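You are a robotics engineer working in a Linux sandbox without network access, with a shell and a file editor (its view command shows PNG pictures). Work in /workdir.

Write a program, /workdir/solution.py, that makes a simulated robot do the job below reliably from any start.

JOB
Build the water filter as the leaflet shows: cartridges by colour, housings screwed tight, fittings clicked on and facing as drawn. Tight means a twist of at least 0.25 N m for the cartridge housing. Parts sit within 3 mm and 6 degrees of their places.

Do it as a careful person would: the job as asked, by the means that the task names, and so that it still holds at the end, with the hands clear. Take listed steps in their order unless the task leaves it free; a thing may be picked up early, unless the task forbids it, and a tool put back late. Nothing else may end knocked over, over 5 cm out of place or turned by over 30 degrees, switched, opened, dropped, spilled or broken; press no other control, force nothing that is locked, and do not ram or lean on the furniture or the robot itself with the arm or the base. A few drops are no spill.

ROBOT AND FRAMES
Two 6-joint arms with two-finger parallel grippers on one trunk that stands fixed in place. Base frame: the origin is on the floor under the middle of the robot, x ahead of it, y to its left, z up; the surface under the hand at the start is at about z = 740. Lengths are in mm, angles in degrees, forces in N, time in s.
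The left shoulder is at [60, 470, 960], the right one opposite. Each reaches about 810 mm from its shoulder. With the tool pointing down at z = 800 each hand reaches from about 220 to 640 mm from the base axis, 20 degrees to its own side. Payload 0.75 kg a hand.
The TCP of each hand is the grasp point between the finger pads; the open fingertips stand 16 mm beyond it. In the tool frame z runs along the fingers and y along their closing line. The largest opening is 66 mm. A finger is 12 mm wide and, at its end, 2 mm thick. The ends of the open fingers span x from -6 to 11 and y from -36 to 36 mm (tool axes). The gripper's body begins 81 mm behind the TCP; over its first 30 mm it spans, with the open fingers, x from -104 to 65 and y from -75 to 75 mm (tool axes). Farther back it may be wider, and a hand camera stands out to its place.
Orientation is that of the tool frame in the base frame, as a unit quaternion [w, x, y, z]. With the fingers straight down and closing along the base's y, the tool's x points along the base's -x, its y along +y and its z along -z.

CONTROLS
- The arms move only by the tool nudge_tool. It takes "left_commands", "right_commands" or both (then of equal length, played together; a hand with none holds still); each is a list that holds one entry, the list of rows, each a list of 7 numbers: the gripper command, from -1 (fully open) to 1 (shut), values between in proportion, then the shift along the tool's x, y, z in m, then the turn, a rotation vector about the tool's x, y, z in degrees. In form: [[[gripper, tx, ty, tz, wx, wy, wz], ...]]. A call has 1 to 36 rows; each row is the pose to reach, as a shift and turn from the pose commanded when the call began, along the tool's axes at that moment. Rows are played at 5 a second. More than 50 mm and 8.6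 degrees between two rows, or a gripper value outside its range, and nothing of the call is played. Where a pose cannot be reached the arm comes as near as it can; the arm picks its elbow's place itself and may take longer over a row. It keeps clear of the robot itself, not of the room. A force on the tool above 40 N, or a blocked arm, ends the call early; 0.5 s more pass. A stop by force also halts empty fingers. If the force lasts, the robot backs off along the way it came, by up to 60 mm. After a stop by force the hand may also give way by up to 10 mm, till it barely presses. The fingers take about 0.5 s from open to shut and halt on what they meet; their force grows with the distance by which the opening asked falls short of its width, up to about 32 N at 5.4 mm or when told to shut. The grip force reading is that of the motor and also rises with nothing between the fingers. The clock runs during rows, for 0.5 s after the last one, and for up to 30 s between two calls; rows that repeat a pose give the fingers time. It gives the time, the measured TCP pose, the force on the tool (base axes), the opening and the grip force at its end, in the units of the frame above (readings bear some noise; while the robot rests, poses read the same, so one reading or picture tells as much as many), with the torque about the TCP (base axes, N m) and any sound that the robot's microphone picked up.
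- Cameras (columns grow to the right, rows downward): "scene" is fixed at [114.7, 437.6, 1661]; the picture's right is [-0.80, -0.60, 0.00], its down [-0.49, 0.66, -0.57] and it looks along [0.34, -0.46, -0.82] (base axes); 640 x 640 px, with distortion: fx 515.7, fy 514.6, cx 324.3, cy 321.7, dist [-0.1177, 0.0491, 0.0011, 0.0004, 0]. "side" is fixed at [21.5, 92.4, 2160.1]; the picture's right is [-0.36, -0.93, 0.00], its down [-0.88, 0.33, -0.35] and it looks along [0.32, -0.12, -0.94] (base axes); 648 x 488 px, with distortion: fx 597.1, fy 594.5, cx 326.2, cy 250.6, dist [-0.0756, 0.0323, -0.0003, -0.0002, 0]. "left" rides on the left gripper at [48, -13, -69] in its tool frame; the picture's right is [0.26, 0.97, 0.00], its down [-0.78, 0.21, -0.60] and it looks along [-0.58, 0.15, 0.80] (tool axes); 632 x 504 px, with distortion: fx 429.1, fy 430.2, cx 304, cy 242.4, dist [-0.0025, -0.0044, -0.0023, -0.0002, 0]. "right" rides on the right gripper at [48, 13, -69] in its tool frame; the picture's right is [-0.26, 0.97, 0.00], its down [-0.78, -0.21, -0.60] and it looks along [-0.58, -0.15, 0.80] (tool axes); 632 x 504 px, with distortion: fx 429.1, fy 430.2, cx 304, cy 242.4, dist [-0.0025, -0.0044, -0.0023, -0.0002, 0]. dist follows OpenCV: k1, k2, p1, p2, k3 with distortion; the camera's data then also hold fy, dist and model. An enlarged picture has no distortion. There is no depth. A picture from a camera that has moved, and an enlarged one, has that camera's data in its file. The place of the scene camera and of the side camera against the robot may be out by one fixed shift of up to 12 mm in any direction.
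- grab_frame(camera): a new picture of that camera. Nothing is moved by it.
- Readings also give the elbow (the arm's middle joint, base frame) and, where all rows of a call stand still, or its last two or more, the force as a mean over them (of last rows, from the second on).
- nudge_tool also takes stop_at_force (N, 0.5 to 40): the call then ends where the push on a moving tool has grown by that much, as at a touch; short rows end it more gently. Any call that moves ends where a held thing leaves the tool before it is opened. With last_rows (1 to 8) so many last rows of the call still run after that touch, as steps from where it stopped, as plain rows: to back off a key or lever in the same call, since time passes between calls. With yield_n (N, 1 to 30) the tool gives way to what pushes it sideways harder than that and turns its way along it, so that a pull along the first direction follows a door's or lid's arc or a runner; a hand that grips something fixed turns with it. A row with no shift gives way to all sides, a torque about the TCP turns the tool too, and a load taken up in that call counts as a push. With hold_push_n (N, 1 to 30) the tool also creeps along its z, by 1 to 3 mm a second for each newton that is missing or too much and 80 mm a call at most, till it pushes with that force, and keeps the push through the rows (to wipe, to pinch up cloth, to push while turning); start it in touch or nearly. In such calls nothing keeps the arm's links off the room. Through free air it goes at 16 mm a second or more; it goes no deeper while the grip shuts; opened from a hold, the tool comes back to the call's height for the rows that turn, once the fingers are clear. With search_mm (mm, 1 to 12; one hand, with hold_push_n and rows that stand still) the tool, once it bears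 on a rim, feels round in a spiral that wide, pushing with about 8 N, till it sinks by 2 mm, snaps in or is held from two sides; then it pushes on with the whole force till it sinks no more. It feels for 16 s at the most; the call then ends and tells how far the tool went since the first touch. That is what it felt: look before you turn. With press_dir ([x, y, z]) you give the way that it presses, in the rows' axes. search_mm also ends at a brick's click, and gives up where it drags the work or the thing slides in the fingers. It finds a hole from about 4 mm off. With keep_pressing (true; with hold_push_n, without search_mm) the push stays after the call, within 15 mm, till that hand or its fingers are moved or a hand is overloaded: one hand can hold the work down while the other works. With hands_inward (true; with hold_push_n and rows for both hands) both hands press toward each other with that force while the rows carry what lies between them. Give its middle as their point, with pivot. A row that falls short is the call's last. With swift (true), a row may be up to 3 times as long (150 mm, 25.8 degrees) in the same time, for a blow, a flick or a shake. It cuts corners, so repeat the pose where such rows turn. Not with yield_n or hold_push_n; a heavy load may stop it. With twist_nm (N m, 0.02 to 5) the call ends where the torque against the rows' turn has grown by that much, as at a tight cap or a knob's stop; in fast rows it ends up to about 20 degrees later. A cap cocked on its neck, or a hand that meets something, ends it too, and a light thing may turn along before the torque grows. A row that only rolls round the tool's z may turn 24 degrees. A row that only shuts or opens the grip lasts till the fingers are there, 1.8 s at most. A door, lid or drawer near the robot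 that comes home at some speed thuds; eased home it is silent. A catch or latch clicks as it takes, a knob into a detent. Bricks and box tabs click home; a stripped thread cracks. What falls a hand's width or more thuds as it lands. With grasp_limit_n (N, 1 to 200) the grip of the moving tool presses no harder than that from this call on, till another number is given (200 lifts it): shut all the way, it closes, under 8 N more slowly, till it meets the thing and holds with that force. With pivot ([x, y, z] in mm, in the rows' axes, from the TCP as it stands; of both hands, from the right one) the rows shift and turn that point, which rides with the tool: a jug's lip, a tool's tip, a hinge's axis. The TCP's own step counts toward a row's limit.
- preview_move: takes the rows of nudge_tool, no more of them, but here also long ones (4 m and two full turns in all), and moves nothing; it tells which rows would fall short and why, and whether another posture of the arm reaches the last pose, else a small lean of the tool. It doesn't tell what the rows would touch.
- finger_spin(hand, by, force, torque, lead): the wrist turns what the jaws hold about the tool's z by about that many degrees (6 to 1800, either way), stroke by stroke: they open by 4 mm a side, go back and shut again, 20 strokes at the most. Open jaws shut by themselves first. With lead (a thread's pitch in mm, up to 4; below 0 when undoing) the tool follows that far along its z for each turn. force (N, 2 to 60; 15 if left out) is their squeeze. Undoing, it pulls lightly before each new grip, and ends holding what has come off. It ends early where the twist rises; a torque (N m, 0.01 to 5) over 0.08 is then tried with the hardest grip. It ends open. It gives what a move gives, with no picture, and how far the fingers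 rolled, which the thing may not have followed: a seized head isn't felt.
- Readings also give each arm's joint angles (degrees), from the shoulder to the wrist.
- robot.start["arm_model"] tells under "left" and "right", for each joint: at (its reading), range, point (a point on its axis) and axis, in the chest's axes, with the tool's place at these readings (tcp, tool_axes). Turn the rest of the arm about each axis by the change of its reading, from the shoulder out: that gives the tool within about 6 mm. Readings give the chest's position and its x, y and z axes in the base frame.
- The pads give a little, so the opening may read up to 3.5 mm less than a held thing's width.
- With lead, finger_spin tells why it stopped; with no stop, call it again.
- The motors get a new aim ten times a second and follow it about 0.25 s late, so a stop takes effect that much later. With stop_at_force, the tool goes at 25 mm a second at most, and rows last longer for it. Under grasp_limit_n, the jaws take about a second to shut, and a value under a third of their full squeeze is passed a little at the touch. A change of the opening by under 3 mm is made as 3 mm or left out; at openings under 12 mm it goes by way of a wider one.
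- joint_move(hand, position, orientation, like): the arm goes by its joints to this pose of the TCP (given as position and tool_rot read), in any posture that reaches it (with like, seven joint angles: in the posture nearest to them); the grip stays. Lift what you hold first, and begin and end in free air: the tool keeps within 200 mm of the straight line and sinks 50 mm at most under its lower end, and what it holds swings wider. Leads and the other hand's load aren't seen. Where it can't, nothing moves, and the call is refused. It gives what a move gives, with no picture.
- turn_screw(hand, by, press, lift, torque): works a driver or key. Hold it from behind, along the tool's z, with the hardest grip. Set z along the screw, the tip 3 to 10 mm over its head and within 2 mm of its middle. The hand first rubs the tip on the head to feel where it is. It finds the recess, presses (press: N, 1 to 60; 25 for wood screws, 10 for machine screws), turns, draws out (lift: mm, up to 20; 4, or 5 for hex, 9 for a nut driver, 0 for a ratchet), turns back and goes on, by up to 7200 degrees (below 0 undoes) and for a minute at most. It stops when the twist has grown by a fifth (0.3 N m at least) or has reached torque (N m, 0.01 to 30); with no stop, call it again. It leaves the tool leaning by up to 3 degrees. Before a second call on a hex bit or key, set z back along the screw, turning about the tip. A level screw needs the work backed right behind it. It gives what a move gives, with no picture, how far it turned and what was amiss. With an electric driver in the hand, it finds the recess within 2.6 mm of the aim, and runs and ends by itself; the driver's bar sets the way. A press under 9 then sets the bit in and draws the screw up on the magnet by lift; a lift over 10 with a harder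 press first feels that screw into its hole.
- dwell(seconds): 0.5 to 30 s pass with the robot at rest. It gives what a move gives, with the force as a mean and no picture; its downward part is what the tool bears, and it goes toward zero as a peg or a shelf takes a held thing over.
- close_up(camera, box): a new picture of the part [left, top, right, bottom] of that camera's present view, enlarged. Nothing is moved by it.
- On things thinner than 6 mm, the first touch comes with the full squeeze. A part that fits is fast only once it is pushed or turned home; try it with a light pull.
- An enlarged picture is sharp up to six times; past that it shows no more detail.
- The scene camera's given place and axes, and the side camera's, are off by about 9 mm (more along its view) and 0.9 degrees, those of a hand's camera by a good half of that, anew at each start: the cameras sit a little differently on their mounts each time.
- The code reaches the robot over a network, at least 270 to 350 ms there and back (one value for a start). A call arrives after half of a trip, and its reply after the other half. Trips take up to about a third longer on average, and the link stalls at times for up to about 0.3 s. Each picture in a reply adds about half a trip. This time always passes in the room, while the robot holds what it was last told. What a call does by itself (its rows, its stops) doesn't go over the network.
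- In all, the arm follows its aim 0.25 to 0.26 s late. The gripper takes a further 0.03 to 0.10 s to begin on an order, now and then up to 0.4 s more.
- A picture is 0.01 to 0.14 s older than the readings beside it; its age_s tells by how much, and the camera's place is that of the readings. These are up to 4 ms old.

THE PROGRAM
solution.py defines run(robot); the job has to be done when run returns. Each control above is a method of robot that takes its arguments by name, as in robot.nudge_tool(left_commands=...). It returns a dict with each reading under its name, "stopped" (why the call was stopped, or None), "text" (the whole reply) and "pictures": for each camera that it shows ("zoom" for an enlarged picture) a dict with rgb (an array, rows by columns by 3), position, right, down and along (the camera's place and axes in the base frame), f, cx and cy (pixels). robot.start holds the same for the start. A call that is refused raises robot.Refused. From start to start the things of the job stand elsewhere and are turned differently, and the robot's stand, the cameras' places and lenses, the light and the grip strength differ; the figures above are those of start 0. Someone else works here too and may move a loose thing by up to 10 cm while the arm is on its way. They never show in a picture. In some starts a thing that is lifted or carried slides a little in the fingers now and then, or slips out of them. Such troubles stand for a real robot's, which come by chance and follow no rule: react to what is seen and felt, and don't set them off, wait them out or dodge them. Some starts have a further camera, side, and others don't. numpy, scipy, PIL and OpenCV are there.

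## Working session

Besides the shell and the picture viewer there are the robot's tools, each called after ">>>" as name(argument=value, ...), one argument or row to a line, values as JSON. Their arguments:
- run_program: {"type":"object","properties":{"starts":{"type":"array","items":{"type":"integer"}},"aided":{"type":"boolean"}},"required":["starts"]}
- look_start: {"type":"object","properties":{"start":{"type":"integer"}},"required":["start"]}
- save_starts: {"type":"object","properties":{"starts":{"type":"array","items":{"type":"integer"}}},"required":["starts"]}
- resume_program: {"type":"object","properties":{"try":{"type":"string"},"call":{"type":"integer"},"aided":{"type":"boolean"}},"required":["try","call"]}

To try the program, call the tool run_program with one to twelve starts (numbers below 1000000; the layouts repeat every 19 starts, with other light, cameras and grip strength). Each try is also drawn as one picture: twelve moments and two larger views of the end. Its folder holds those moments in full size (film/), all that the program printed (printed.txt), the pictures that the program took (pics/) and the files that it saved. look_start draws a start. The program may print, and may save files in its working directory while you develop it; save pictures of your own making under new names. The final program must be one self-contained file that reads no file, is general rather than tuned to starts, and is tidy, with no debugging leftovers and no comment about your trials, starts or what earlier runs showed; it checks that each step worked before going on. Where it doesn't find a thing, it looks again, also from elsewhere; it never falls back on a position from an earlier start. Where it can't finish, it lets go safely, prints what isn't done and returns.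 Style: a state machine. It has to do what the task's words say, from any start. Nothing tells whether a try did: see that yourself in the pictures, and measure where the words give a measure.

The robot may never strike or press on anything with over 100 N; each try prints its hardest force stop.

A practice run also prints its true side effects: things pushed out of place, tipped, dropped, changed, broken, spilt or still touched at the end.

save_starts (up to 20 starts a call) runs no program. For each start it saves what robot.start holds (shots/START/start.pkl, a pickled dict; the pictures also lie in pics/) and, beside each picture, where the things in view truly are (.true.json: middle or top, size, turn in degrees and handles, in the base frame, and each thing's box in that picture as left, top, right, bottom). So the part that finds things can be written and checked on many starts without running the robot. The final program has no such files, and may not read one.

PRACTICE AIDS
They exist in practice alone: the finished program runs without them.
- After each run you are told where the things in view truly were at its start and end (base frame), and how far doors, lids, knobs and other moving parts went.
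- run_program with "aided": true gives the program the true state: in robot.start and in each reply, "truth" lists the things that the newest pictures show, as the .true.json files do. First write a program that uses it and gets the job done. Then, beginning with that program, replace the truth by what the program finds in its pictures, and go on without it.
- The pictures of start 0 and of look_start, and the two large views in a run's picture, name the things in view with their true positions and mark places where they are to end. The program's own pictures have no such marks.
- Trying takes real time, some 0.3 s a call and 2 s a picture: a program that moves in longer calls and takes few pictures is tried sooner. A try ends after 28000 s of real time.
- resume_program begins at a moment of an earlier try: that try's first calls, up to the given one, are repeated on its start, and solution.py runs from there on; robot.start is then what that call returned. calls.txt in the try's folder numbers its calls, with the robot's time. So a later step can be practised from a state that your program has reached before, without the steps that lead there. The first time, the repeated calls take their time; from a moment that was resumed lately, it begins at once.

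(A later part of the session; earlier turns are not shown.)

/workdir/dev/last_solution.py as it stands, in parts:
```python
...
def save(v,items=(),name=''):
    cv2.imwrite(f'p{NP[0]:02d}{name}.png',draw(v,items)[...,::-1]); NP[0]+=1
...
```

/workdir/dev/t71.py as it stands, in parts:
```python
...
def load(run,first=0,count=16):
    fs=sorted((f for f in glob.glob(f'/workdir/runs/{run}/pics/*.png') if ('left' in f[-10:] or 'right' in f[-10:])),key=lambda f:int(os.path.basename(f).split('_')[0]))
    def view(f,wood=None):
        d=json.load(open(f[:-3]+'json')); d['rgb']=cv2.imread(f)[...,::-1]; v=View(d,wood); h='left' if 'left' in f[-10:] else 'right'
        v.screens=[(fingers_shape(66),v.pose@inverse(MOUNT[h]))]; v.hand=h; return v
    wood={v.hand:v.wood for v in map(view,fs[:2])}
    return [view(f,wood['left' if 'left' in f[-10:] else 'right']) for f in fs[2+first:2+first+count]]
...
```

>>> run_program(
  starts=[150,151,152,153,154,155,156,157,158,159,160,161],
)

```text
start 150: the program ran to its end; ended at 2730 s after 1152 calls; force stops 0; side effects: none; picture: runs/066_start150/film.png
truly, at the start (base frame, mm): water filter base middle [540.0, -50.0, 770.0], turned -90.0 degrees; housing seal middle [565.0, 378.0, 766.0], turned -70.0 degrees; sediment cartridge middle [421.0, 204.0, 782.0], turned 172.0 degrees; cartridge plug middle [675.0, 82.0, 750.0], turned -1.0 degrees; housing seal middle [588.0, 314.0, 766.0], turned -70.0 degrees; carbon cartridge middle [440.0, 145.0, 782.0], turned -177.0 degrees; cartridge plug middle [297.0, 148.0, 750.0], turned -57.0 degrees; housing seal middle [610.0, 250.0, 766.0], turned -70.0 degrees; resin cartridge middle [368.0, 334.0, 782.0], turned -133.0 degrees; cartridge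 plug middle [629.0, 77.0, 750.0], turned -73.0 degrees; inlet strainer middle [451.0, -132.0, 751.0], turned 61.0 degrees; chrome collar middle [442.0, -489.0, 744.0], turned 5.0 degrees; chrome collar middle [435.0, 47.0, 744.0], turned -104.0 degrees; cartridge housing middle [664.0, -285.0, 768.0], turned -108.0 degrees; cartridge housing middle [651.0, -439.0, 768.0], turned 129.0 degrees; cartridge housing middle [531.0, -315.0, 796.0], turned -88.0 degrees
truly, at the end (base frame, mm): water filter base middle [540.0, -50.0, 770.0], turned -90.0 degrees; housing seal middle [540.0, -134.0, 772.0], turned -106.0 degrees; sediment cartridge middle [540.0, 34.0, 827.0], turned 107.0 degrees; cartridge plug middle [540.0, -50.0, 870.0], turned -24.0 degrees; housing seal middle [541.0, 34.0, 772.0], turned -61.0 degrees; carbon cartridge middle [540.0, -50.0, 827.0], turned 83.0 degrees; cartridge plug middle [540.0, 34.0, 870.0], turned -8.0 degrees; housing seal middle [540.0, -50.0, 772.0], turned -72.0 degrees; resin cartridge middle [540.0, -134.0, 827.0], turned 17.0 degrees; cartridge plug middle [540.0, -134.0, 870.0], turned -122.0 degrees; inlet strainer middle [570.0, 102.0, 783.0], turned 27.0 degrees; chrome collar middle [571.0, -201.0, 774.0], turned 36.0 degrees; chrome collar middle [511.0, -202.0, 774.0], turned -23.0 degrees; cartridge housing middle [540.0, -134.0, 831.0], turned -108.0 degrees; cartridge housing middle [540.0, -50.0, 831.0], turned -176.0 degrees; cartridge housing middle [540.0, 34.0, 831.0], turned 33.0 degrees
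Setback: stopped in row 6 (right hand): the held thing left the tool; the commanded pose is now the measured one.
A housing is tight with 0.96 N m.
A housing is tight with 0.84 N m.
A housing is tight with 0.85 N m.
The elbow has clicked on, 0.3 degrees off its line.
The gauge has clicked on, 0.1 degrees off its line.
The faucet has clicked on, 0.3 degrees off its line.
The water filter is built.

start 151: the program ran to its end; ended at 2375 s after 992 calls; force stops 0; side effects: none; picture: runs/066_start151/film.png
truly, at the start (base frame, mm): water filter base middle [481.0, 4.0, 770.0], turned -84.0 degrees; housing seal middle [529.0, 389.0, 766.0], turned -90.0 degrees; sediment cartridge middle [293.0, 110.0, 782.0], turned 53.0 degrees; cartridge plug middle [373.0, 48.0, 750.0], turned -120.0 degrees; housing seal middle [529.0, 321.0, 766.0], turned -90.0 degrees; carbon cartridge middle [361.0, 224.0, 782.0], turned -124.0 degrees; cartridge plug middle [299.0, 207.0, 750.0], turned -179.0 degrees; housing seal middle [529.0, 253.0, 766.0], turned -90.0 degrees; resin cartridge middle [379.0, 294.0, 782.0], turned 167.0 degrees; cartridge plug middle [612.0, 282.0, 750.0], turned -63.0 degrees; inlet strainer middle [599.0, 357.0, 748.0], turned -54.0 degrees; chrome collar middle [356.0, -451.0, 744.0], turned 141.0 degrees; chrome collar middle [428.0, -232.0, 744.0], turned 70.0 degrees; cartridge housing middle [624.0, -247.0, 768.0], turned 97.0 degrees; cartridge housing middle [621.0, -435.0, 768.0], turned -159.0 degrees; cartridge housing middle [538.0, -260.0, 796.0], turned -113.0 degrees
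truly, at the end (base frame, mm): water filter base middle [480.0, 5.0, 770.0], turned -84.0 degrees; housing seal middle [479.0, 6.0, 772.0], turned -106.0 degrees; sediment cartridge middle [470.0, 88.0, 827.0], turned -139.0 degrees; housing seal middle [489.0, -79.0, 772.0], turned -74.0 degrees; carbon cartridge middle [479.0, 5.0, 827.0], turned 143.0 degrees; cartridge plug middle [489.0, -79.0, 870.0], turned -152.0 degrees; housing seal middle [470.0, 89.0, 772.0], turned 5.0 degrees; resin cartridge middle [489.0, -79.0, 827.0], turned 175.0 degrees; cartridge plug middle [470.0, 88.0, 870.0], turned -86.0 degrees; inlet strainer middle [493.0, 159.0, 783.0], turned -84.0 degrees; chrome collar middle [467.0, -149.0, 774.0], turned 50.0 degrees; chrome collar middle [526.0, -143.0, 774.0], turned -13.0 degrees; cartridge housing middle [470.0, 89.0, 831.0], turned -152.0 degrees; cartridge housing middle [489.0, -78.0, 831.0], turned -131.0 degrees; cartridge housing middle [480.0, 5.0, 831.0], turned -174.0 degrees; inlet elbow middle [491.0, 168.0, 792.0], turned -84.0 degrees
A housing is tight with 0.74 N m.
A housing is tight with 0.77 N m.
A housing is tight with 0.81 N m.
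The elbow has clicked on, 0.8 degrees off its line.
The gauge has clicked on, 0.1 degrees off its line.
The faucet has clicked on, 0.3 degrees off its line.
The water filter is built.

start 152: the program ran to its end; ended at 2511 s after 1062 calls; force stops 0; side effects: none; picture: runs/066_start152/film.png
truly, at the start (base frame, mm): water filter base middle [476.0, -105.0, 770.0], turned -91.0 degrees; housing seal middle [561.0, 290.0, 766.0], turned -90.0 degrees; sediment cartridge middle [367.0, -6.0, 782.0], turned -4.0 degrees; cartridge plug middle [367.0, 388.0, 750.0], turned 34.0 degrees; housing seal middle [561.0, 222.0, 766.0], turned -90.0 degrees; carbon cartridge middle [280.0, -57.0, 782.0], turned 133.0 degrees; cartridge plug middle [602.0, -50.0, 750.0], turned 104.0 degrees; housing seal middle [560.0, 154.0, 766.0], turned -90.0 degrees; resin cartridge middle [385.0, 201.0, 782.0], turned 116.0 degrees; cartridge plug middle [602.0, 26.0, 750.0], turned 173.0 degrees; inlet strainer middle [632.0, 155.0, 748.0], turned 127.0 degrees; chrome collar middle [351.0, -156.0, 744.0], turned 79.0 degrees; chrome collar middle [752.0, -374.0, 744.0], turned -45.0 degrees; cartridge housing middle [559.0, -374.0, 796.0], turned -98.0 degrees; cartridge housing middle [573.0, -541.0, 768.0], turned -63.0 degrees; cartridge housing middle [444.0, -333.0, 768.0], turned 60.0 degrees
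truly, at the end (base frame, mm): water filter base middle [469.0, -108.0, 770.0], turned -90.0 degrees; housing seal middle [470.0, -108.0, 772.0], turned -72.0 degrees; sediment cartridge middle [469.0, -24.0, 827.0], turned 36.0 degrees; cartridge plug middle [469.0, -108.0, 870.0], turned -64.0 degrees; housing seal middle [470.0, -24.0, 772.0], turned -32.0 degrees; carbon cartridge middle [469.0, -108.0, 827.0], turned 164.0 degrees; cartridge plug middle [469.0, -24.0, 870.0], turned -137.0 degrees; housing seal middle [469.0, -192.0, 772.0], turned -13.0 degrees; resin cartridge middle [468.0, -192.0, 827.0], turned 176.0 degrees; cartridge plug middle [468.0, -192.0, 870.0], turned 13.0 degrees; inlet strainer middle [500.0, 44.0, 783.0], turned 68.0 degrees; chrome collar middle [498.0, -260.0, 774.0], turned -31.0 degrees; chrome collar middle [438.0, -260.0, 774.0], turned 55.0 degrees; cartridge housing middle [470.0, -24.0, 831.0], turned -18.0 degrees; cartridge housing middle [468.0, -192.0, 831.0], turned -80.0 degrees; cartridge housing middle [469.0, -108.0, 831.0], turned -179.0 degrees
A housing is tight with 1.06 N m.
A housing is tight with 0.45 N m.
A housing is tight with 0.45 N m.
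The elbow has clicked on, 0.2 degrees off its line.
The gauge has clicked on, 0.6 degrees off its line.
The faucet has clicked on, 0.0 degrees off its line.
Setback: the cap is not where it was.
The water filter is built.

start 153: the program ran to its end; ended at 2576 s after 1106 calls; force stops 0; side effects: none; picture: runs/066_start153/film.png
truly, at the start (base frame, mm): water filter base middle [475.0, -112.0, 770.0], turned -86.0 degrees; housing seal middle [562.0, 334.0, 766.0], turned -103.0 degrees; sediment cartridge middle [334.0, 100.0, 782.0], turned 41.0 degrees; cartridge plug middle [616.0, 72.0, 750.0], turned 173.0 degrees; housing seal middle [547.0, 267.0, 766.0], turned -103.0 degrees; carbon cartridge middle [278.0, 32.0, 782.0], turned -9.0 degrees; cartridge plug middle [395.0, 271.0, 750.0], turned 67.0 degrees; housing seal middle [531.0, 201.0, 766.0], turned -103.0 degrees; resin cartridge middle [367.0, 175.0, 782.0], turned -112.0 degrees; cartridge plug middle [351.0, -22.0, 750.0], turned -143.0 degrees; inlet strainer middle [307.0, 203.0, 751.0], turned -156.0 degrees; chrome collar middle [320.0, -436.0, 744.0], turned 66.0 degrees; chrome collar middle [290.0, -267.0, 744.0], turned -60.0 degrees; cartridge housing middle [603.0, -371.0, 768.0], turned -92.0 degrees; cartridge housing middle [656.0, -497.0, 768.0], turned -160.0 degrees; cartridge housing middle [502.0, -347.0, 796.0], turned -96.0 degrees
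truly, at the end (base frame, mm): water filter base middle [473.0, -113.0, 770.0], turned -86.0 degrees; housing seal middle [466.0, -29.0, 772.0], turned -68.0 degrees; sediment cartridge middle [467.0, -30.0, 827.0], turned 24.0 degrees; cartridge plug middle [479.0, -197.0, 870.0], turned 136.0 degrees; housing seal middle [479.0, -197.0, 772.0], turned 52.0 degrees; carbon cartridge middle [473.0, -113.0, 827.0], turned 14.0 degrees; cartridge plug middle [473.0, -113.0, 870.0], turned -76.0 degrees; housing seal middle [474.0, -113.0, 772.0], turned -78.0 degrees; resin cartridge middle [479.0, -197.0, 827.0], turned -100.0 degrees; cartridge plug middle [467.0, -29.0, 870.0], turned -89.0 degrees; inlet strainer middle [492.0, 40.0, 783.0], turned 47.0 degrees; chrome collar middle [514.0, -262.0, 774.0], turned 120.0 degrees; chrome collar middle [454.0, -267.0, 774.0], turned -66.0 degrees; cartridge housing middle [473.0, -113.0, 831.0], turned -174.0 degrees; cartridge housing middle [479.0, -197.0, 831.0], turned -96.0 degrees; cartridge housing middle [467.0, -29.0, 831.0], turned -90.0 degrees
A housing is tight with 0.70 N m.
A housing is tight with 0.74 N m.
A housing is tight with 0.65 N m.
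The elbow has clicked on, 0.1 degrees off its line.
The gauge has clicked on, 0.5 degrees off its line.
Setback: the fingers missed the collar.
Setback: the faucet has not clicked on.
Setback: the faucet has not clicked on.
The faucet has clicked on, 0.0 degrees off its line.
The water filter is built.

start 154: the program ran to its end; ended at 2682 s after 1137 calls; force stops 0; side effects: none; picture: runs/066_start154/film.png
truly, at the start (base frame, mm): water filter base middle [540.0, 0.0, 770.0], turned -90.0 degrees; housing seal middle [589.0, 420.0, 766.0], turned -70.0 degrees; sediment cartridge middle [448.0, 234.0, 782.0], turned 110.0 degrees; cartridge plug middle [350.0, 323.0, 750.0], turned 119.0 degrees; housing seal middle [612.0, 356.0, 766.0], turned -70.0 degrees; carbon cartridge middle [336.0, 159.0, 782.0], turned 112.0 degrees; cartridge plug middle [420.0, 436.0, 750.0], turned 4.0 degrees; housing seal middle [635.0, 292.0, 766.0], turned -70.0 degrees; resin cartridge middle [330.0, 401.0, 782.0], turned 150.0 degrees; cartridge plug middle [387.0, 104.0, 750.0], turned 102.0 degrees; inlet strainer middle [415.0, 306.0, 751.0], turned -17.0 degrees; chrome collar middle [323.0, -59.0, 744.0], turned -80.0 degrees; chrome collar middle [415.0, -89.0, 744.0], turned 157.0 degrees; cartridge housing middle [603.0, -257.0, 768.0], turned 78.0 degrees; cartridge housing middle [653.0, -423.0, 768.0], turned -179.0 degrees; cartridge housing middle [501.0, -232.0, 768.0], turned -11.0 degrees
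truly, at the end (base frame, mm): water filter base middle [537.0, 0.0, 770.0], turned -90.0 degrees; housing seal middle [537.0, 83.0, 772.0], turned -61.0 degrees; sediment cartridge middle [537.0, 84.0, 827.0], turned 61.0 degrees; cartridge plug middle [537.0, -84.0, 870.0], turned 137.0 degrees; housing seal middle [537.0, -1.0, 772.0], turned -17.0 degrees; carbon cartridge middle [537.0, -1.0, 827.0], turned -39.0 degrees; cartridge plug middle [537.0, 84.0, 870.0], turned 56.0 degrees; housing seal middle [537.0, -85.0, 772.0], turned -64.0 degrees; resin cartridge middle [537.0, -84.0, 827.0], turned -131.0 degrees; cartridge plug middle [537.0, 0.0, 870.0], turned -157.0 degrees; chrome collar middle [507.0, -152.0, 774.0], turned 61.0 degrees; chrome collar middle [567.0, -152.0, 774.0], turned -107.0 degrees; cartridge housing middle [537.0, 84.0, 831.0], turned 151.0 degrees; cartridge housing middle [537.0, 0.0, 831.0], turned 164.0 degrees; cartridge housing middle [537.0, -84.0, 831.0], turned -131.0 degrees; inlet elbow middle [567.0, 160.0, 792.0], turned -91.0 degrees
A housing is tight with 0.96 N m.
Setback: stopped in row 8 (right hand): the held thing left the tool; the commanded pose is now the measured one.
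A housing is tight with 0.80 N m.
A housing is tight with 0.90 N m.
The elbow has clicked on, 1.0 degrees off its line.
The gauge has clicked on, 0.0 degrees off its line.
Setback: stopped in row 6 (right hand): the held thing left the tool; the commanded pose is now the measured one.
The faucet has clicked on, 0.6 degrees off its line.
The water filter is built.

start 155: the program ran to its end; ended at 2450 s after 1058 calls; force stops 0; side effects: none; picture: runs/066_start155/film.png
truly, at the start (base frame, mm): water filter base middle [540.0, 50.0, 770.0], turned -90.0 degrees; housing seal middle [564.0, 426.0, 766.0], turned -92.0 degrees; sediment cartridge middle [386.0, 279.0, 782.0], turned -96.0 degrees; cartridge plug middle [633.0, 529.0, 750.0], turned 112.0 degrees; housing seal middle [562.0, 358.0, 766.0], turned -92.0 degrees; carbon cartridge middle [380.0, 121.0, 782.0], turned -83.0 degrees; cartridge plug middle [323.0, 395.0, 750.0], turned 0.0 degrees; housing seal middle [560.0, 290.0, 766.0], turned -92.0 degrees; resin cartridge middle [423.0, 350.0, 782.0], turned -30.0 degrees; cartridge plug middle [437.0, 188.0, 750.0], turned 31.0 degrees; inlet strainer middle [417.0, 451.0, 751.0], turned -6.0 degrees; chrome collar middle [315.0, -30.0, 744.0], turned 29.0 degrees; chrome collar middle [346.0, -254.0, 744.0], turned 80.0 degrees; cartridge housing middle [671.0, -147.0, 768.0], turned -76.0 degrees; cartridge housing middle [675.0, -308.0, 768.0], turned 157.0 degrees; cartridge housing middle [520.0, -209.0, 768.0], turned -35.0 degrees
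truly, at the end (base frame, mm): water filter base middle [539.0, 49.0, 770.0], turned -90.0 degrees; housing seal middle [539.0, 49.0, 772.0], turned 168.0 degrees; sediment cartridge middle [539.0, 133.0, 827.0], turned 175.0 degrees; cartridge plug middle [540.0, 133.0, 870.0], turned 40.0 degrees; housing seal middle [540.0, 133.0, 772.0], turned -164.0 degrees; carbon cartridge middle [540.0, 49.0, 827.0], turned 57.0 degrees; cartridge plug middle [539.0, -35.0, 870.0], turned -140.0 degrees; housing seal middle [539.0, -35.0, 772.0], turned -23.0 degrees; resin cartridge middle [539.0, -35.0, 827.0], turned 110.0 degrees; cartridge plug middle [540.0, 49.0, 870.0], turned 71.0 degrees; inlet strainer middle [570.0, 201.0, 783.0], turned -78.0 degrees; chrome collar middle [509.0, -102.0, 774.0], turned 100.0 degrees; chrome collar middle [569.0, -103.0, 774.0], turned -161.0 degrees; cartridge housing middle [539.0, 133.0, 831.0], turned 92.0 degrees; cartridge housing middle [539.0, -35.0, 831.0], turned 170.0 degrees; cartridge housing middle [539.0, 49.0, 831.0], turned -179.0 degrees
A housing is tight with 0.68 N m.
A housing is tight with 0.69 N m.
A housing is tight with 0.52 N m.
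The elbow has clicked on, 0.1 degrees off its line.
The gauge has clicked on, 0.0 degrees off its line.
The faucet has clicked on, 0.5 degrees off its line.
The water filter is built.

start 156: the program ran to its end; ended at 2680 s after 1116 calls; force stops 0; side effects: none; picture: runs/066_start156/film.png
truly, at the start (base frame, mm): water filter base middle [490.0, -200.0, 770.0], turned -90.0 degrees; housing seal middle [521.0, 242.0, 766.0], turned -90.0 degrees; sediment cartridge middle [298.0, 69.0, 782.0], turned 114.0 degrees; cartridge plug middle [601.0, 107.0, 750.0], turned -84.0 degrees; housing seal middle [521.0, 174.0, 766.0], turned -90.0 degrees; carbon cartridge middle [315.0, -26.0, 782.0], turned -178.0 degrees; cartridge plug middle [371.0, 220.0, 750.0], turned 22.0 degrees; housing seal middle [521.0, 106.0, 766.0], turned -90.0 degrees; resin cartridge middle [369.0, 92.0, 782.0], turned -80.0 degrees; cartridge plug middle [347.0, 145.0, 750.0], turned 102.0 degrees; inlet strainer middle [637.0, 21.0, 751.0], turned 43.0 degrees; chrome collar middle [433.0, -644.0, 744.0], turned -147.0 degrees; chrome collar middle [587.0, -279.0, 744.0], turned 170.0 degrees; cartridge housing middle [648.0, -446.0, 768.0], turned 76.0 degrees; cartridge housing middle [668.0, -546.0, 768.0], turned -152.0 degrees; cartridge housing middle [463.0, -435.0, 796.0], turned -71.0 degrees
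truly, at the end (base frame, mm): water filter base middle [486.0, -202.0, 770.0], turned -90.0 degrees; housing seal middle [486.0, -119.0, 772.0], turned -73.0 degrees; sediment cartridge middle [486.0, -118.0, 827.0], turned 84.0 degrees; cartridge plug middle [485.0, -286.0, 870.0], turned 57.0 degrees; housing seal middle [485.0, -202.0, 772.0], turned -121.0 degrees; carbon cartridge middle [485.0, -202.0, 827.0], turned -27.0 degrees; cartridge plug middle [486.0, -202.0, 870.0], turned -68.0 degrees; housing seal middle [485.0, -286.0, 772.0], turned -28.0 degrees; resin cartridge middle [485.0, -286.0, 827.0], turned -100.0 degrees; inlet strainer middle [517.0, -50.0, 783.0], turned 75.0 degrees; chrome collar middle [515.0, -355.0, 774.0], turned -126.0 degrees; chrome collar middle [455.0, -354.0, 774.0], turned 110.0 degrees; cartridge housing middle [486.0, -202.0, 831.0], turned 172.0 degrees; cartridge housing middle [485.0, -286.0, 831.0], turned -119.0 degrees; cartridge housing middle [486.0, -118.0, 831.0], turned -129.0 degrees; inlet elbow middle [516.0, -42.0, 792.0], turned -90.0 degrees
Setback: the seal is not where it was.
A housing is tight with 0.52 N m.
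A housing is tight with 0.41 N m.
A housing is tight with 0.69 N m.
The elbow has clicked on, 0.0 degrees off its line.
The gauge has clicked on, 1.0 degrees off its line.
The faucet has clicked on, 0.2 degrees off its line.
The water filter is built.

start 157: the program ran to its end; ended at 2512 s after 1009 calls; force stops 0; side effects: none; picture: runs/066_start157/film.png
truly, at the start (base frame, mm): water filter base middle [583.0, -162.0, 770.0], turned 90.0 degrees; housing seal middle [593.0, 283.0, 766.0], turned -75.0 degrees; sediment cartridge middle [320.0, 103.0, 782.0], turned 86.0 degrees; cartridge plug middle [316.0, 166.0, 750.0], turned 147.0 degrees; housing seal middle [611.0, 218.0, 766.0], turned -75.0 degrees; carbon cartridge middle [423.0, 27.0, 782.0], turned -97.0 degrees; cartridge plug middle [414.0, 210.0, 750.0], turned 96.0 degrees; housing seal middle [628.0, 152.0, 766.0], turned -75.0 degrees; resin cartridge middle [302.0, 232.0, 782.0], turned 177.0 degrees; cartridge plug middle [488.0, -103.0, 750.0], turned 169.0 degrees; inlet strainer middle [426.0, -97.0, 751.0], turned -122.0 degrees; chrome collar middle [478.0, -261.0, 744.0], turned 57.0 degrees; chrome collar middle [361.0, -176.0, 744.0], turned -149.0 degrees; cartridge housing middle [691.0, -410.0, 796.0], turned -88.0 degrees; cartridge housing middle [662.0, -534.0, 768.0], turned -150.0 degrees; cartridge housing middle [596.0, -430.0, 796.0], turned -87.0 degrees
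truly, at the end (base frame, mm): water filter base middle [576.0, -162.0, 770.0], turned 92.0 degrees; housing seal middle [574.0, -78.0, 772.0], turned -74.0 degrees; sediment cartridge middle [578.0, -246.0, 827.0], turned 66.0 degrees; cartridge plug middle [576.0, -162.0, 870.0], turned 108.0 degrees; housing seal middle [576.0, -162.0, 772.0], turned -40.0 degrees; carbon cartridge middle [576.0, -162.0, 827.0], turned -106.0 degrees; housing seal middle [578.0, -246.0, 772.0], turned -53.0 degrees; resin cartridge middle [574.0, -78.0, 827.0], turned -83.0 degrees; cartridge plug middle [574.0, -78.0, 870.0], turned -120.0 degrees; inlet strainer middle [550.0, -315.0, 783.0], turned -110.0 degrees; chrome collar middle [542.0, -11.0, 774.0], turned 117.0 degrees; chrome collar middle [602.0, -9.0, 774.0], turned -117.0 degrees; cartridge housing middle [576.0, -162.0, 831.0], turned -64.0 degrees; cartridge housing middle [578.0, -246.0, 831.0], turned -97.0 degrees; cartridge housing middle [573.0, -78.0, 831.0], turned -134.0 degrees; inlet elbow middle [550.0, -323.0, 792.0], turned 91.0 degrees
A housing is tight with 0.57 N m.
A housing is tight with 0.48 N m.
A housing is tight with 0.90 N m.
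The gauge has clicked on, 0.1 degrees off its line.
The elbow has clicked on, 0.8 degrees off its line.
The faucet has clicked on, 0.7 degrees off its line.
The water filter is built.

start 158: the program ran to its end; ended at 2388 s after 1022 calls; force stops 0; side effects: none; picture: runs/066_start158/film.png
truly, at the start (base frame, mm): water filter base middle [484.0, -99.0, 770.0], turned -90.0 degrees; housing seal middle [550.0, 308.0, 766.0], turned -95.0 degrees; sediment cartridge middle [353.0, 206.0, 782.0], turned 94.0 degrees; cartridge plug middle [337.0, 133.0, 750.0], turned 46.0 degrees; housing seal middle [544.0, 240.0, 766.0], turned -95.0 degrees; carbon cartridge middle [363.0, 71.0, 782.0], turned -160.0 degrees; cartridge plug middle [647.0, 250.0, 750.0], turned -17.0 degrees; housing seal middle [538.0, 173.0, 766.0], turned -95.0 degrees; resin cartridge middle [356.0, 278.0, 782.0], turned 144.0 degrees; cartridge plug middle [290.0, 101.0, 750.0], turned -64.0 degrees; inlet strainer middle [289.0, 6.0, 751.0], turned -154.0 degrees; chrome collar middle [593.0, -207.0, 744.0], turned 110.0 degrees; chrome collar middle [264.0, -154.0, 744.0], turned -46.0 degrees; cartridge housing middle [596.0, -316.0, 796.0], turned -67.0 degrees; cartridge housing middle [629.0, -432.0, 768.0], turned 162.0 degrees; cartridge housing middle [473.0, -345.0, 796.0], turned -92.0 degrees
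truly, at the end (base frame, mm): water filter base middle [482.0, -100.0, 770.0], turned -90.0 degrees; housing seal middle [482.0, -15.0, 772.0], turned -54.0 degrees; sediment cartridge middle [482.0, -16.0, 827.0], turned -37.0 degrees; cartridge plug middle [482.0, -99.0, 870.0], turned 25.0 degrees; housing seal middle [482.0, -184.0, 772.0], turned -38.0 degrees; carbon cartridge middle [482.0, -100.0, 827.0], turned 179.0 degrees; cartridge plug middle [481.0, -184.0, 870.0], turned 115.0 degrees; housing seal middle [482.0, -99.0, 772.0], turned -81.0 degrees; resin cartridge middle [481.0, -184.0, 827.0], turned -16.0 degrees; cartridge plug middle [482.0, -16.0, 870.0], turned -124.0 degrees; inlet strainer middle [513.0, 52.0, 783.0], turned -23.0 degrees; chrome collar middle [451.0, -252.0, 774.0], turned 80.0 degrees; chrome collar middle [511.0, -252.0, 774.0], turned -85.0 degrees; cartridge housing middle [482.0, -100.0, 831.0], turned -22.0 degrees; cartridge housing middle [481.0, -184.0, 831.0], turned -133.0 degrees; cartridge housing middle [482.0, -16.0, 831.0], turned 1.0 degrees
A housing is tight with 0.54 N m.
A housing is tight with 0.43 N m.
A housing is tight with 0.63 N m.
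The elbow has clicked on, 1.2 degrees off its line.
The gauge has clicked on, 0.1 degrees off its line.
The faucet has clicked on, 0.2 degrees off its line.
The water filter is built.

start 159: the program ran to its end; ended at 3255 s after 1380 calls; force stops 0; side effects: none; picture: runs/066_start159/film.png
truly, at the start (base frame, mm): water filter base middle [490.0, -200.0, 770.0], turned -90.0 degrees; housing seal middle [525.0, 243.0, 766.0], turned -84.0 degrees; sediment cartridge middle [271.0, 18.0, 782.0], turned -65.0 degrees; cartridge plug middle [302.0, 131.0, 750.0], turned -137.0 degrees; housing seal middle [532.0, 175.0, 766.0], turned -84.0 degrees; carbon cartridge middle [343.0, -26.0, 782.0], turned 10.0 degrees; cartridge plug middle [308.0, 78.0, 750.0], turned -137.0 degrees; housing seal middle [540.0, 108.0, 766.0], turned -84.0 degrees; resin cartridge middle [390.0, 51.0, 782.0], turned 155.0 degrees; cartridge plug middle [349.0, 192.0, 750.0], turned -136.0 degrees; inlet strainer middle [391.0, -18.0, 751.0], turned 99.0 degrees; chrome collar middle [378.0, -265.0, 744.0], turned -69.0 degrees; chrome collar middle [387.0, -189.0, 744.0], turned 39.0 degrees; cartridge housing middle [668.0, -453.0, 768.0], turned -110.0 degrees; cartridge housing middle [470.0, -647.0, 768.0], turned 123.0 degrees; cartridge housing middle [445.0, -448.0, 768.0], turned -176.0 degrees
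truly, at the end (base frame, mm): water filter base middle [482.0, -202.0, 770.0], turned -90.0 degrees; housing seal middle [482.0, -119.0, 772.0], turned -72.0 degrees; sediment cartridge middle [482.0, -118.0, 827.0], turned 37.0 degrees; cartridge plug middle [482.0, -202.0, 870.0], turned -155.0 degrees; housing seal middle [482.0, -203.0, 772.0], turned 148.0 degrees; carbon cartridge middle [482.0, -202.0, 827.0], turned 79.0 degrees; cartridge plug middle [482.0, -118.0, 870.0], turned -171.0 degrees; housing seal middle [482.0, -286.0, 772.0], turned -133.0 degrees; resin cartridge middle [482.0, -286.0, 827.0], turned 177.0 degrees; inlet strainer middle [512.0, -51.0, 783.0], turned 158.0 degrees; chrome collar middle [453.0, -355.0, 774.0], turned 23.0 degrees; chrome collar middle [513.0, -354.0, 774.0], turned 149.0 degrees; cartridge housing middle [483.0, -286.0, 831.0], turned 90.0 degrees; cartridge housing middle [482.0, -118.0, 831.0], turned 156.0 degrees; cartridge housing middle [482.0, -202.0, 831.0], turned -172.0 degrees; inlet elbow middle [512.0, -42.0, 792.0], turned -88.0 degrees
Setback: the hand is held up.
Setback: the hand is held up.
Setback: the hand is held up.
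Setback: the plug does not sit right.
A housing is tight with 0.66 N m.
Setback: the housing is not where it was.
A housing is tight with 0.93 N m.
A housing is tight with 0.40 N m.
The elbow has clicked on, 1.0 degrees off its line.
The gauge has clicked on, 0.1 degrees off its line.
The faucet has clicked on, 0.5 degrees off its line.
The water filter is built.

start 160: the program ran to its end; ended at 2447 s after 1034 calls; force stops 0; side effects: none; picture: runs/066_start160/film.png
truly, at the start (base frame, mm): water filter base middle [490.0, 0.0, 770.0], turned -90.0 degrees; housing seal middle [530.0, 400.0, 766.0], turned -87.0 degrees; sediment cartridge middle [283.0, 218.0, 782.0], turned -47.0 degrees; cartridge plug middle [505.0, 475.0, 750.0], turned 99.0 degrees; housing seal middle [533.0, 332.0, 766.0], turned -87.0 degrees; carbon cartridge middle [365.0, 133.0, 782.0], turned 51.0 degrees; cartridge plug middle [359.0, 455.0, 750.0], turned 101.0 degrees; housing seal middle [536.0, 264.0, 766.0], turned -87.0 degrees; resin cartridge middle [392.0, 315.0, 782.0], turned -94.0 degrees; cartridge plug middle [732.0, 392.0, 750.0], turned -20.0 degrees; inlet strainer middle [308.0, 48.0, 751.0], turned 114.0 degrees; chrome collar middle [359.0, 62.0, 744.0], turned 94.0 degrees; chrome collar middle [356.0, -435.0, 744.0], turned -122.0 degrees; cartridge housing middle [564.0, -252.0, 768.0], turned -19.0 degrees; cartridge housing middle [583.0, -399.0, 768.0], turned 106.0 degrees; cartridge housing middle [390.0, -226.0, 796.0], turned -90.0 degrees
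truly, at the end (base frame, mm): water filter base middle [488.0, -3.0, 770.0], turned -90.0 degrees; housing seal middle [488.0, -2.0, 772.0], turned 110.0 degrees; sediment cartridge middle [488.0, 81.0, 827.0], turned 72.0 degrees; cartridge plug middle [488.0, 81.0, 870.0], turned -32.0 degrees; housing seal middle [488.0, 81.0, 772.0], turned -90.0 degrees; carbon cartridge middle [488.0, -2.0, 827.0], turned -40.0 degrees; cartridge plug middle [488.0, -2.0, 870.0], turned -19.0 degrees; housing seal middle [488.0, -86.0, 772.0], turned -48.0 degrees; resin cartridge middle [488.0, -87.0, 827.0], turned 7.0 degrees; cartridge plug middle [488.0, -87.0, 870.0], turned -40.0 degrees; inlet strainer middle [518.0, 149.0, 783.0], turned -155.0 degrees; chrome collar middle [458.0, -154.0, 774.0], turned 84.0 degrees; chrome collar middle [518.0, -155.0, 774.0], turned 9.0 degrees; cartridge housing middle [488.0, -87.0, 831.0], turned -109.0 degrees; cartridge housing middle [488.0, 81.0, 831.0], turned -178.0 degrees; cartridge housing middle [488.0, -3.0, 831.0], turned -10.0 degrees
A housing is tight with 0.71 N m.
A housing is tight with 0.80 N m.
A housing is tight with 0.63 N m.
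The elbow has clicked on, 0.1 degrees off its line.
The gauge has clicked on, 0.7 degrees off its line.
The faucet has clicked on, 0.4 degrees off its line.
Setback: the cap is not where it was.
The water filter is built.

start 161: the program ran to its end; ended at 2742 s after 1124 calls; force stops 0; side effects: none; picture: runs/066_start161/film.png
truly, at the start (base frame, mm): water filter base middle [517.0, -49.0, 770.0], turned -91.0 degrees; housing seal middle [635.0, 367.0, 766.0], turned -104.0 degrees; sediment cartridge middle [333.0, 173.0, 782.0], turned -174.0 degrees; cartridge plug middle [387.0, 141.0, 750.0], turned -124.0 degrees; housing seal middle [619.0, 301.0, 766.0], turned -104.0 degrees; carbon cartridge middle [320.0, -19.0, 782.0], turned -68.0 degrees; cartridge plug middle [613.0, 79.0, 750.0], turned 140.0 degrees; housing seal middle [603.0, 235.0, 766.0], turned -104.0 degrees; resin cartridge middle [449.0, 177.0, 782.0], turned 42.0 degrees; cartridge plug middle [309.0, 77.0, 750.0], turned -149.0 degrees; inlet strainer middle [347.0, 249.0, 751.0], turned -30.0 degrees; chrome collar middle [380.0, -505.0, 744.0], turned 165.0 degrees; chrome collar middle [515.0, -287.0, 744.0], turned -109.0 degrees; cartridge housing middle [642.0, -205.0, 796.0], turned -94.0 degrees; cartridge housing middle [749.0, -331.0, 768.0], turned -50.0 degrees; cartridge housing middle [398.0, -189.0, 796.0], turned -75.0 degrees
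truly, at the end (base frame, mm): water filter base middle [513.0, -51.0, 770.0], turned -91.0 degrees; housing seal middle [514.0, 33.0, 772.0], turned 168.0 degrees; sediment cartridge middle [515.0, 33.0, 827.0], turned -145.0 degrees; cartridge plug middle [514.0, 32.0, 870.0], turned -96.0 degrees; housing seal middle [514.0, -52.0, 772.0], turned -63.0 degrees; carbon cartridge middle [513.0, -51.0, 827.0], turned 11.0 degrees; cartridge plug middle [511.0, -136.0, 870.0], turned -139.0 degrees; housing seal middle [511.0, -135.0, 772.0], turned -147.0 degrees; resin cartridge middle [511.0, -136.0, 827.0], turned -158.0 degrees; cartridge plug middle [513.0, -51.0, 870.0], turned -179.0 degrees; inlet strainer middle [546.0, 100.0, 783.0], turned 140.0 degrees; chrome collar middle [540.0, -204.0, 774.0], turned -45.0 degrees; chrome collar middle [480.0, -203.0, 774.0], turned -131.0 degrees; cartridge housing middle [515.0, 33.0, 831.0], turned -45.0 degrees; cartridge housing middle [511.0, -135.0, 831.0], turned -91.0 degrees; cartridge housing middle [513.0, -51.0, 831.0], turned -48.0 degrees
A housing is tight with 0.73 N m.
A housing is tight with 0.63 N m.
A housing is tight with 0.81 N m.
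The elbow has clicked on, 0.4 degrees off its line.
The gauge has clicked on, 1.0 degrees off its line.
Setback: the fingers missed the collar.
The faucet has clicked on, 1.0 degrees off its line.
The water filter is built.
```

```bash
cd /workdir; md5sum solution.py dev/final_066.py; ls runs/066_start159 runs/066_start159/film; ls runs/066_start159/pics | tail -22; python -c "
from PIL import Image; import glob
for f in sorted(glob.glob('runs/066_start159/film/*'))+['runs/066_start159/film.png']: print(f,Image.open(f).size)"
```

```text
61260a39e41c8fab4dd61dc52c642bc4  solution.py
61260a39e41c8fab4dd61dc52c642bc4  dev/final_066.py
runs/066_start159:
calls.txt
film
film.png
pics
printed.txt
solution.py

runs/066_start159/film:
00_0s.png
01_54s.png
02_124s.png
03_306s.png
04_489s.png
05_776s.png
06_1071s.png
07_1321s.png
08_1634s.png
09_2230s.png
10_2748s.png
11_3255s.png
954_right.json
954_right.png
957_right.json
957_right.png
962_right.json
962_right.png
964_right.json
964_right.png
966_right.json
966_right.png
968_right.json
968_right.png
976_right.json
976_right.png
981_right.json
981_right.png
988_right.json
988_right.png
993_right.json
993_right.png
996_right.json
996_right.png
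runs/066_start159/film/00_0s.png (640, 400)
runs/066_start159/film/01_54s.png (640, 400)
runs/066_start159/film/02_124s.png (640, 400)
runs/066_start159/film/03_306s.png (640, 400)
runs/066_start159/film/04_489s.png (640, 400)
runs/066_start159/film/05_776s.png (640, 400)
runs/066_start159/film/06_1071s.png (640, 400)
runs/066_start159/film/07_1321s.png (640, 400)
runs/066_start159/film/08_1634s.png (640, 400)
runs/066_start159/film/09_2230s.png (640, 400)
runs/066_start159/film/10_2748s.png (640, 400)
runs/066_start159/film/11_3255s.png (640, 400)
runs/066_start159/film.png (1280, 1000)
```

View /workdir/runs/066_start159/film.png

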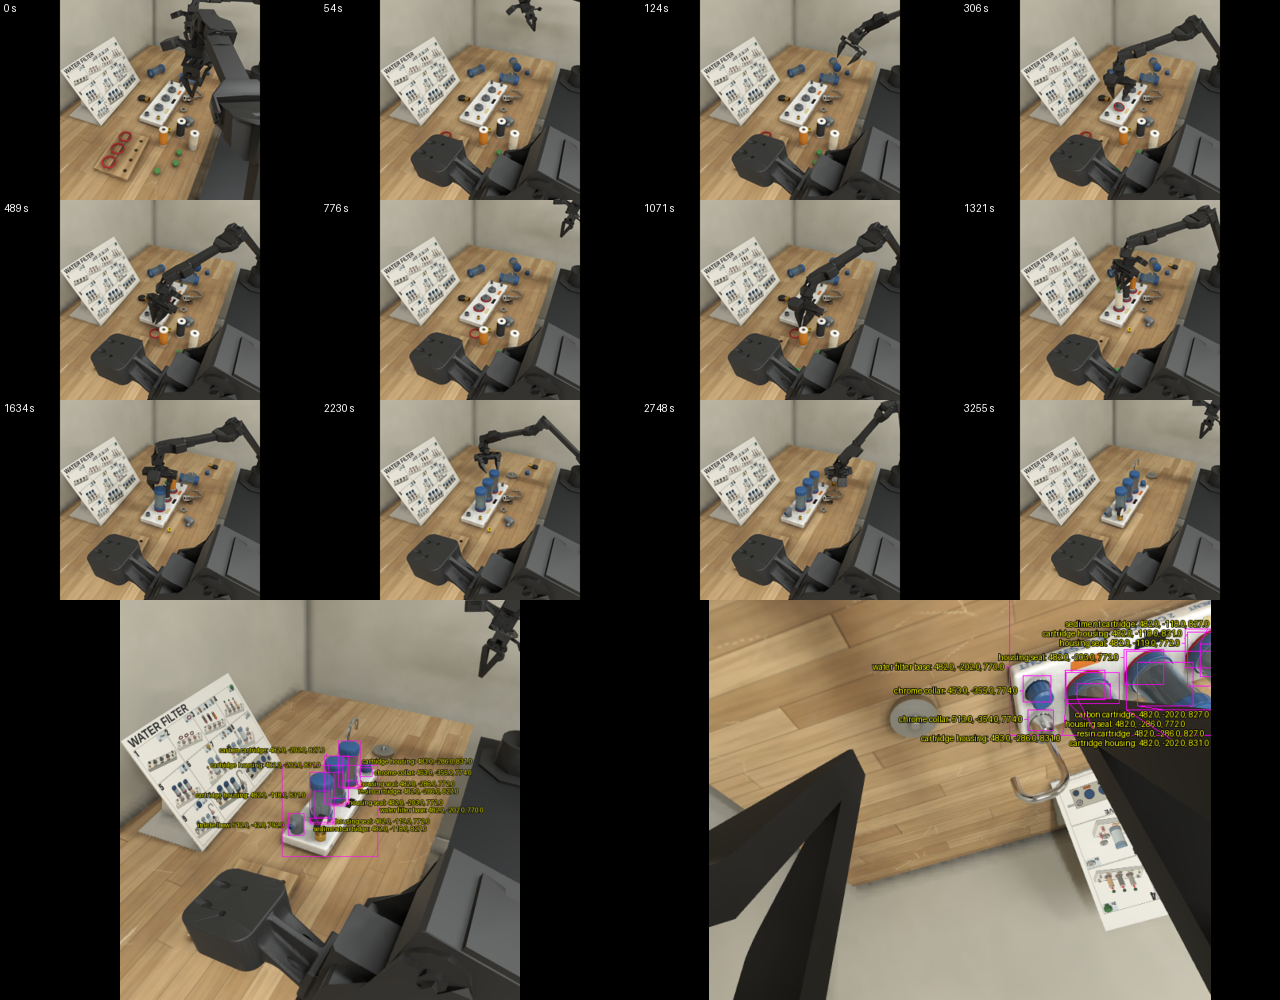

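```bash
cd /workdir; python - <<'E'
from PIL import Image, ImageDraw
import glob,json,re,numpy as np
M=Image.new('RGB',(4*440,3*440))
for k,s in enumerate(range(150,162)):
    f=sorted(glob.glob(f'runs/066_start{s}/film/*'))[-1]; im=Image.open(f).convert('RGB').crop((170,50,470,350)).resize((440,440),Image.LANCZOS)
    ImageDraw.Draw(im).text((5,5),str(s),fill=(255,0,255)); M.paste(im,(k%4*440,k//4*440))
M.save('/tmp/ends066.png')
# pictures that show the tops of the cartridges with unlisted plugs
tops={151:(479,5),156:(486,-118),157:(578,-246),159:(482,-286),154:(567,152)}
M=Image.new('RGB',(8*220,4*220))
for r,(s,xy) in enumerate(list(tops.items())[:4]):
    c=[]
    for j in glob.glob(f'runs/066_start{s}/pics/*.json'):
        if 'true' in j: continue
        d=json.load(open(j)); n=int(j.split('/')[-1].split('_')[0])
        if 'left' not in j.split('/')[-1] and 'right' not in j.split('/')[-1]: continue
        v=np.array([*xy,872.])-d['position']; z=v@d['along']
        if z<40: continue
        u=d['cx']+d['f']*(v@d['right'])/z; w=d['cy']+d['f']*(v@d['down'])/z
        if not(30<u<600 and 30<w<470): continue
        im=Image.open(j[:-4]+'png').convert('RGB'); h=int(45*d['f']/z); crop=im.crop((int(u-h),int(w-h),int(u+h),int(w+h))).resize((220,220),Image.LANCZOS)
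        a=np.asarray(crop)[70:150,70:150].astype(int); g=((a[...,1]>a[...,0]+25)&(a[...,1]>a[...,2]+12)).mean()
        c.append((n,g,crop))
    c.sort(key=lambda t:t[0]); good=[t for t in c if t[1]>0.12]
    print(s,len(c),[t[0] for t in good])
    for k,(n,g,crop) in enumerate(good[-8:]):
        ImageDraw.Draw(crop).text((4,4),f'{s} #{n}',fill=(255,0,255)); M.paste(crop,(k*220,r*220))
M.save('/tmp/plugs066.png')
E
```

```text
151 58 [279, 281, 291, 313]
156 57 [360, 363, 373, 421]
157 50 [406, 408, 417, 528, 541, 633]
159 88 [637, 640, 645, 650, 655, 664, 666, 681, 688, 690, 699, 806, 816]
```

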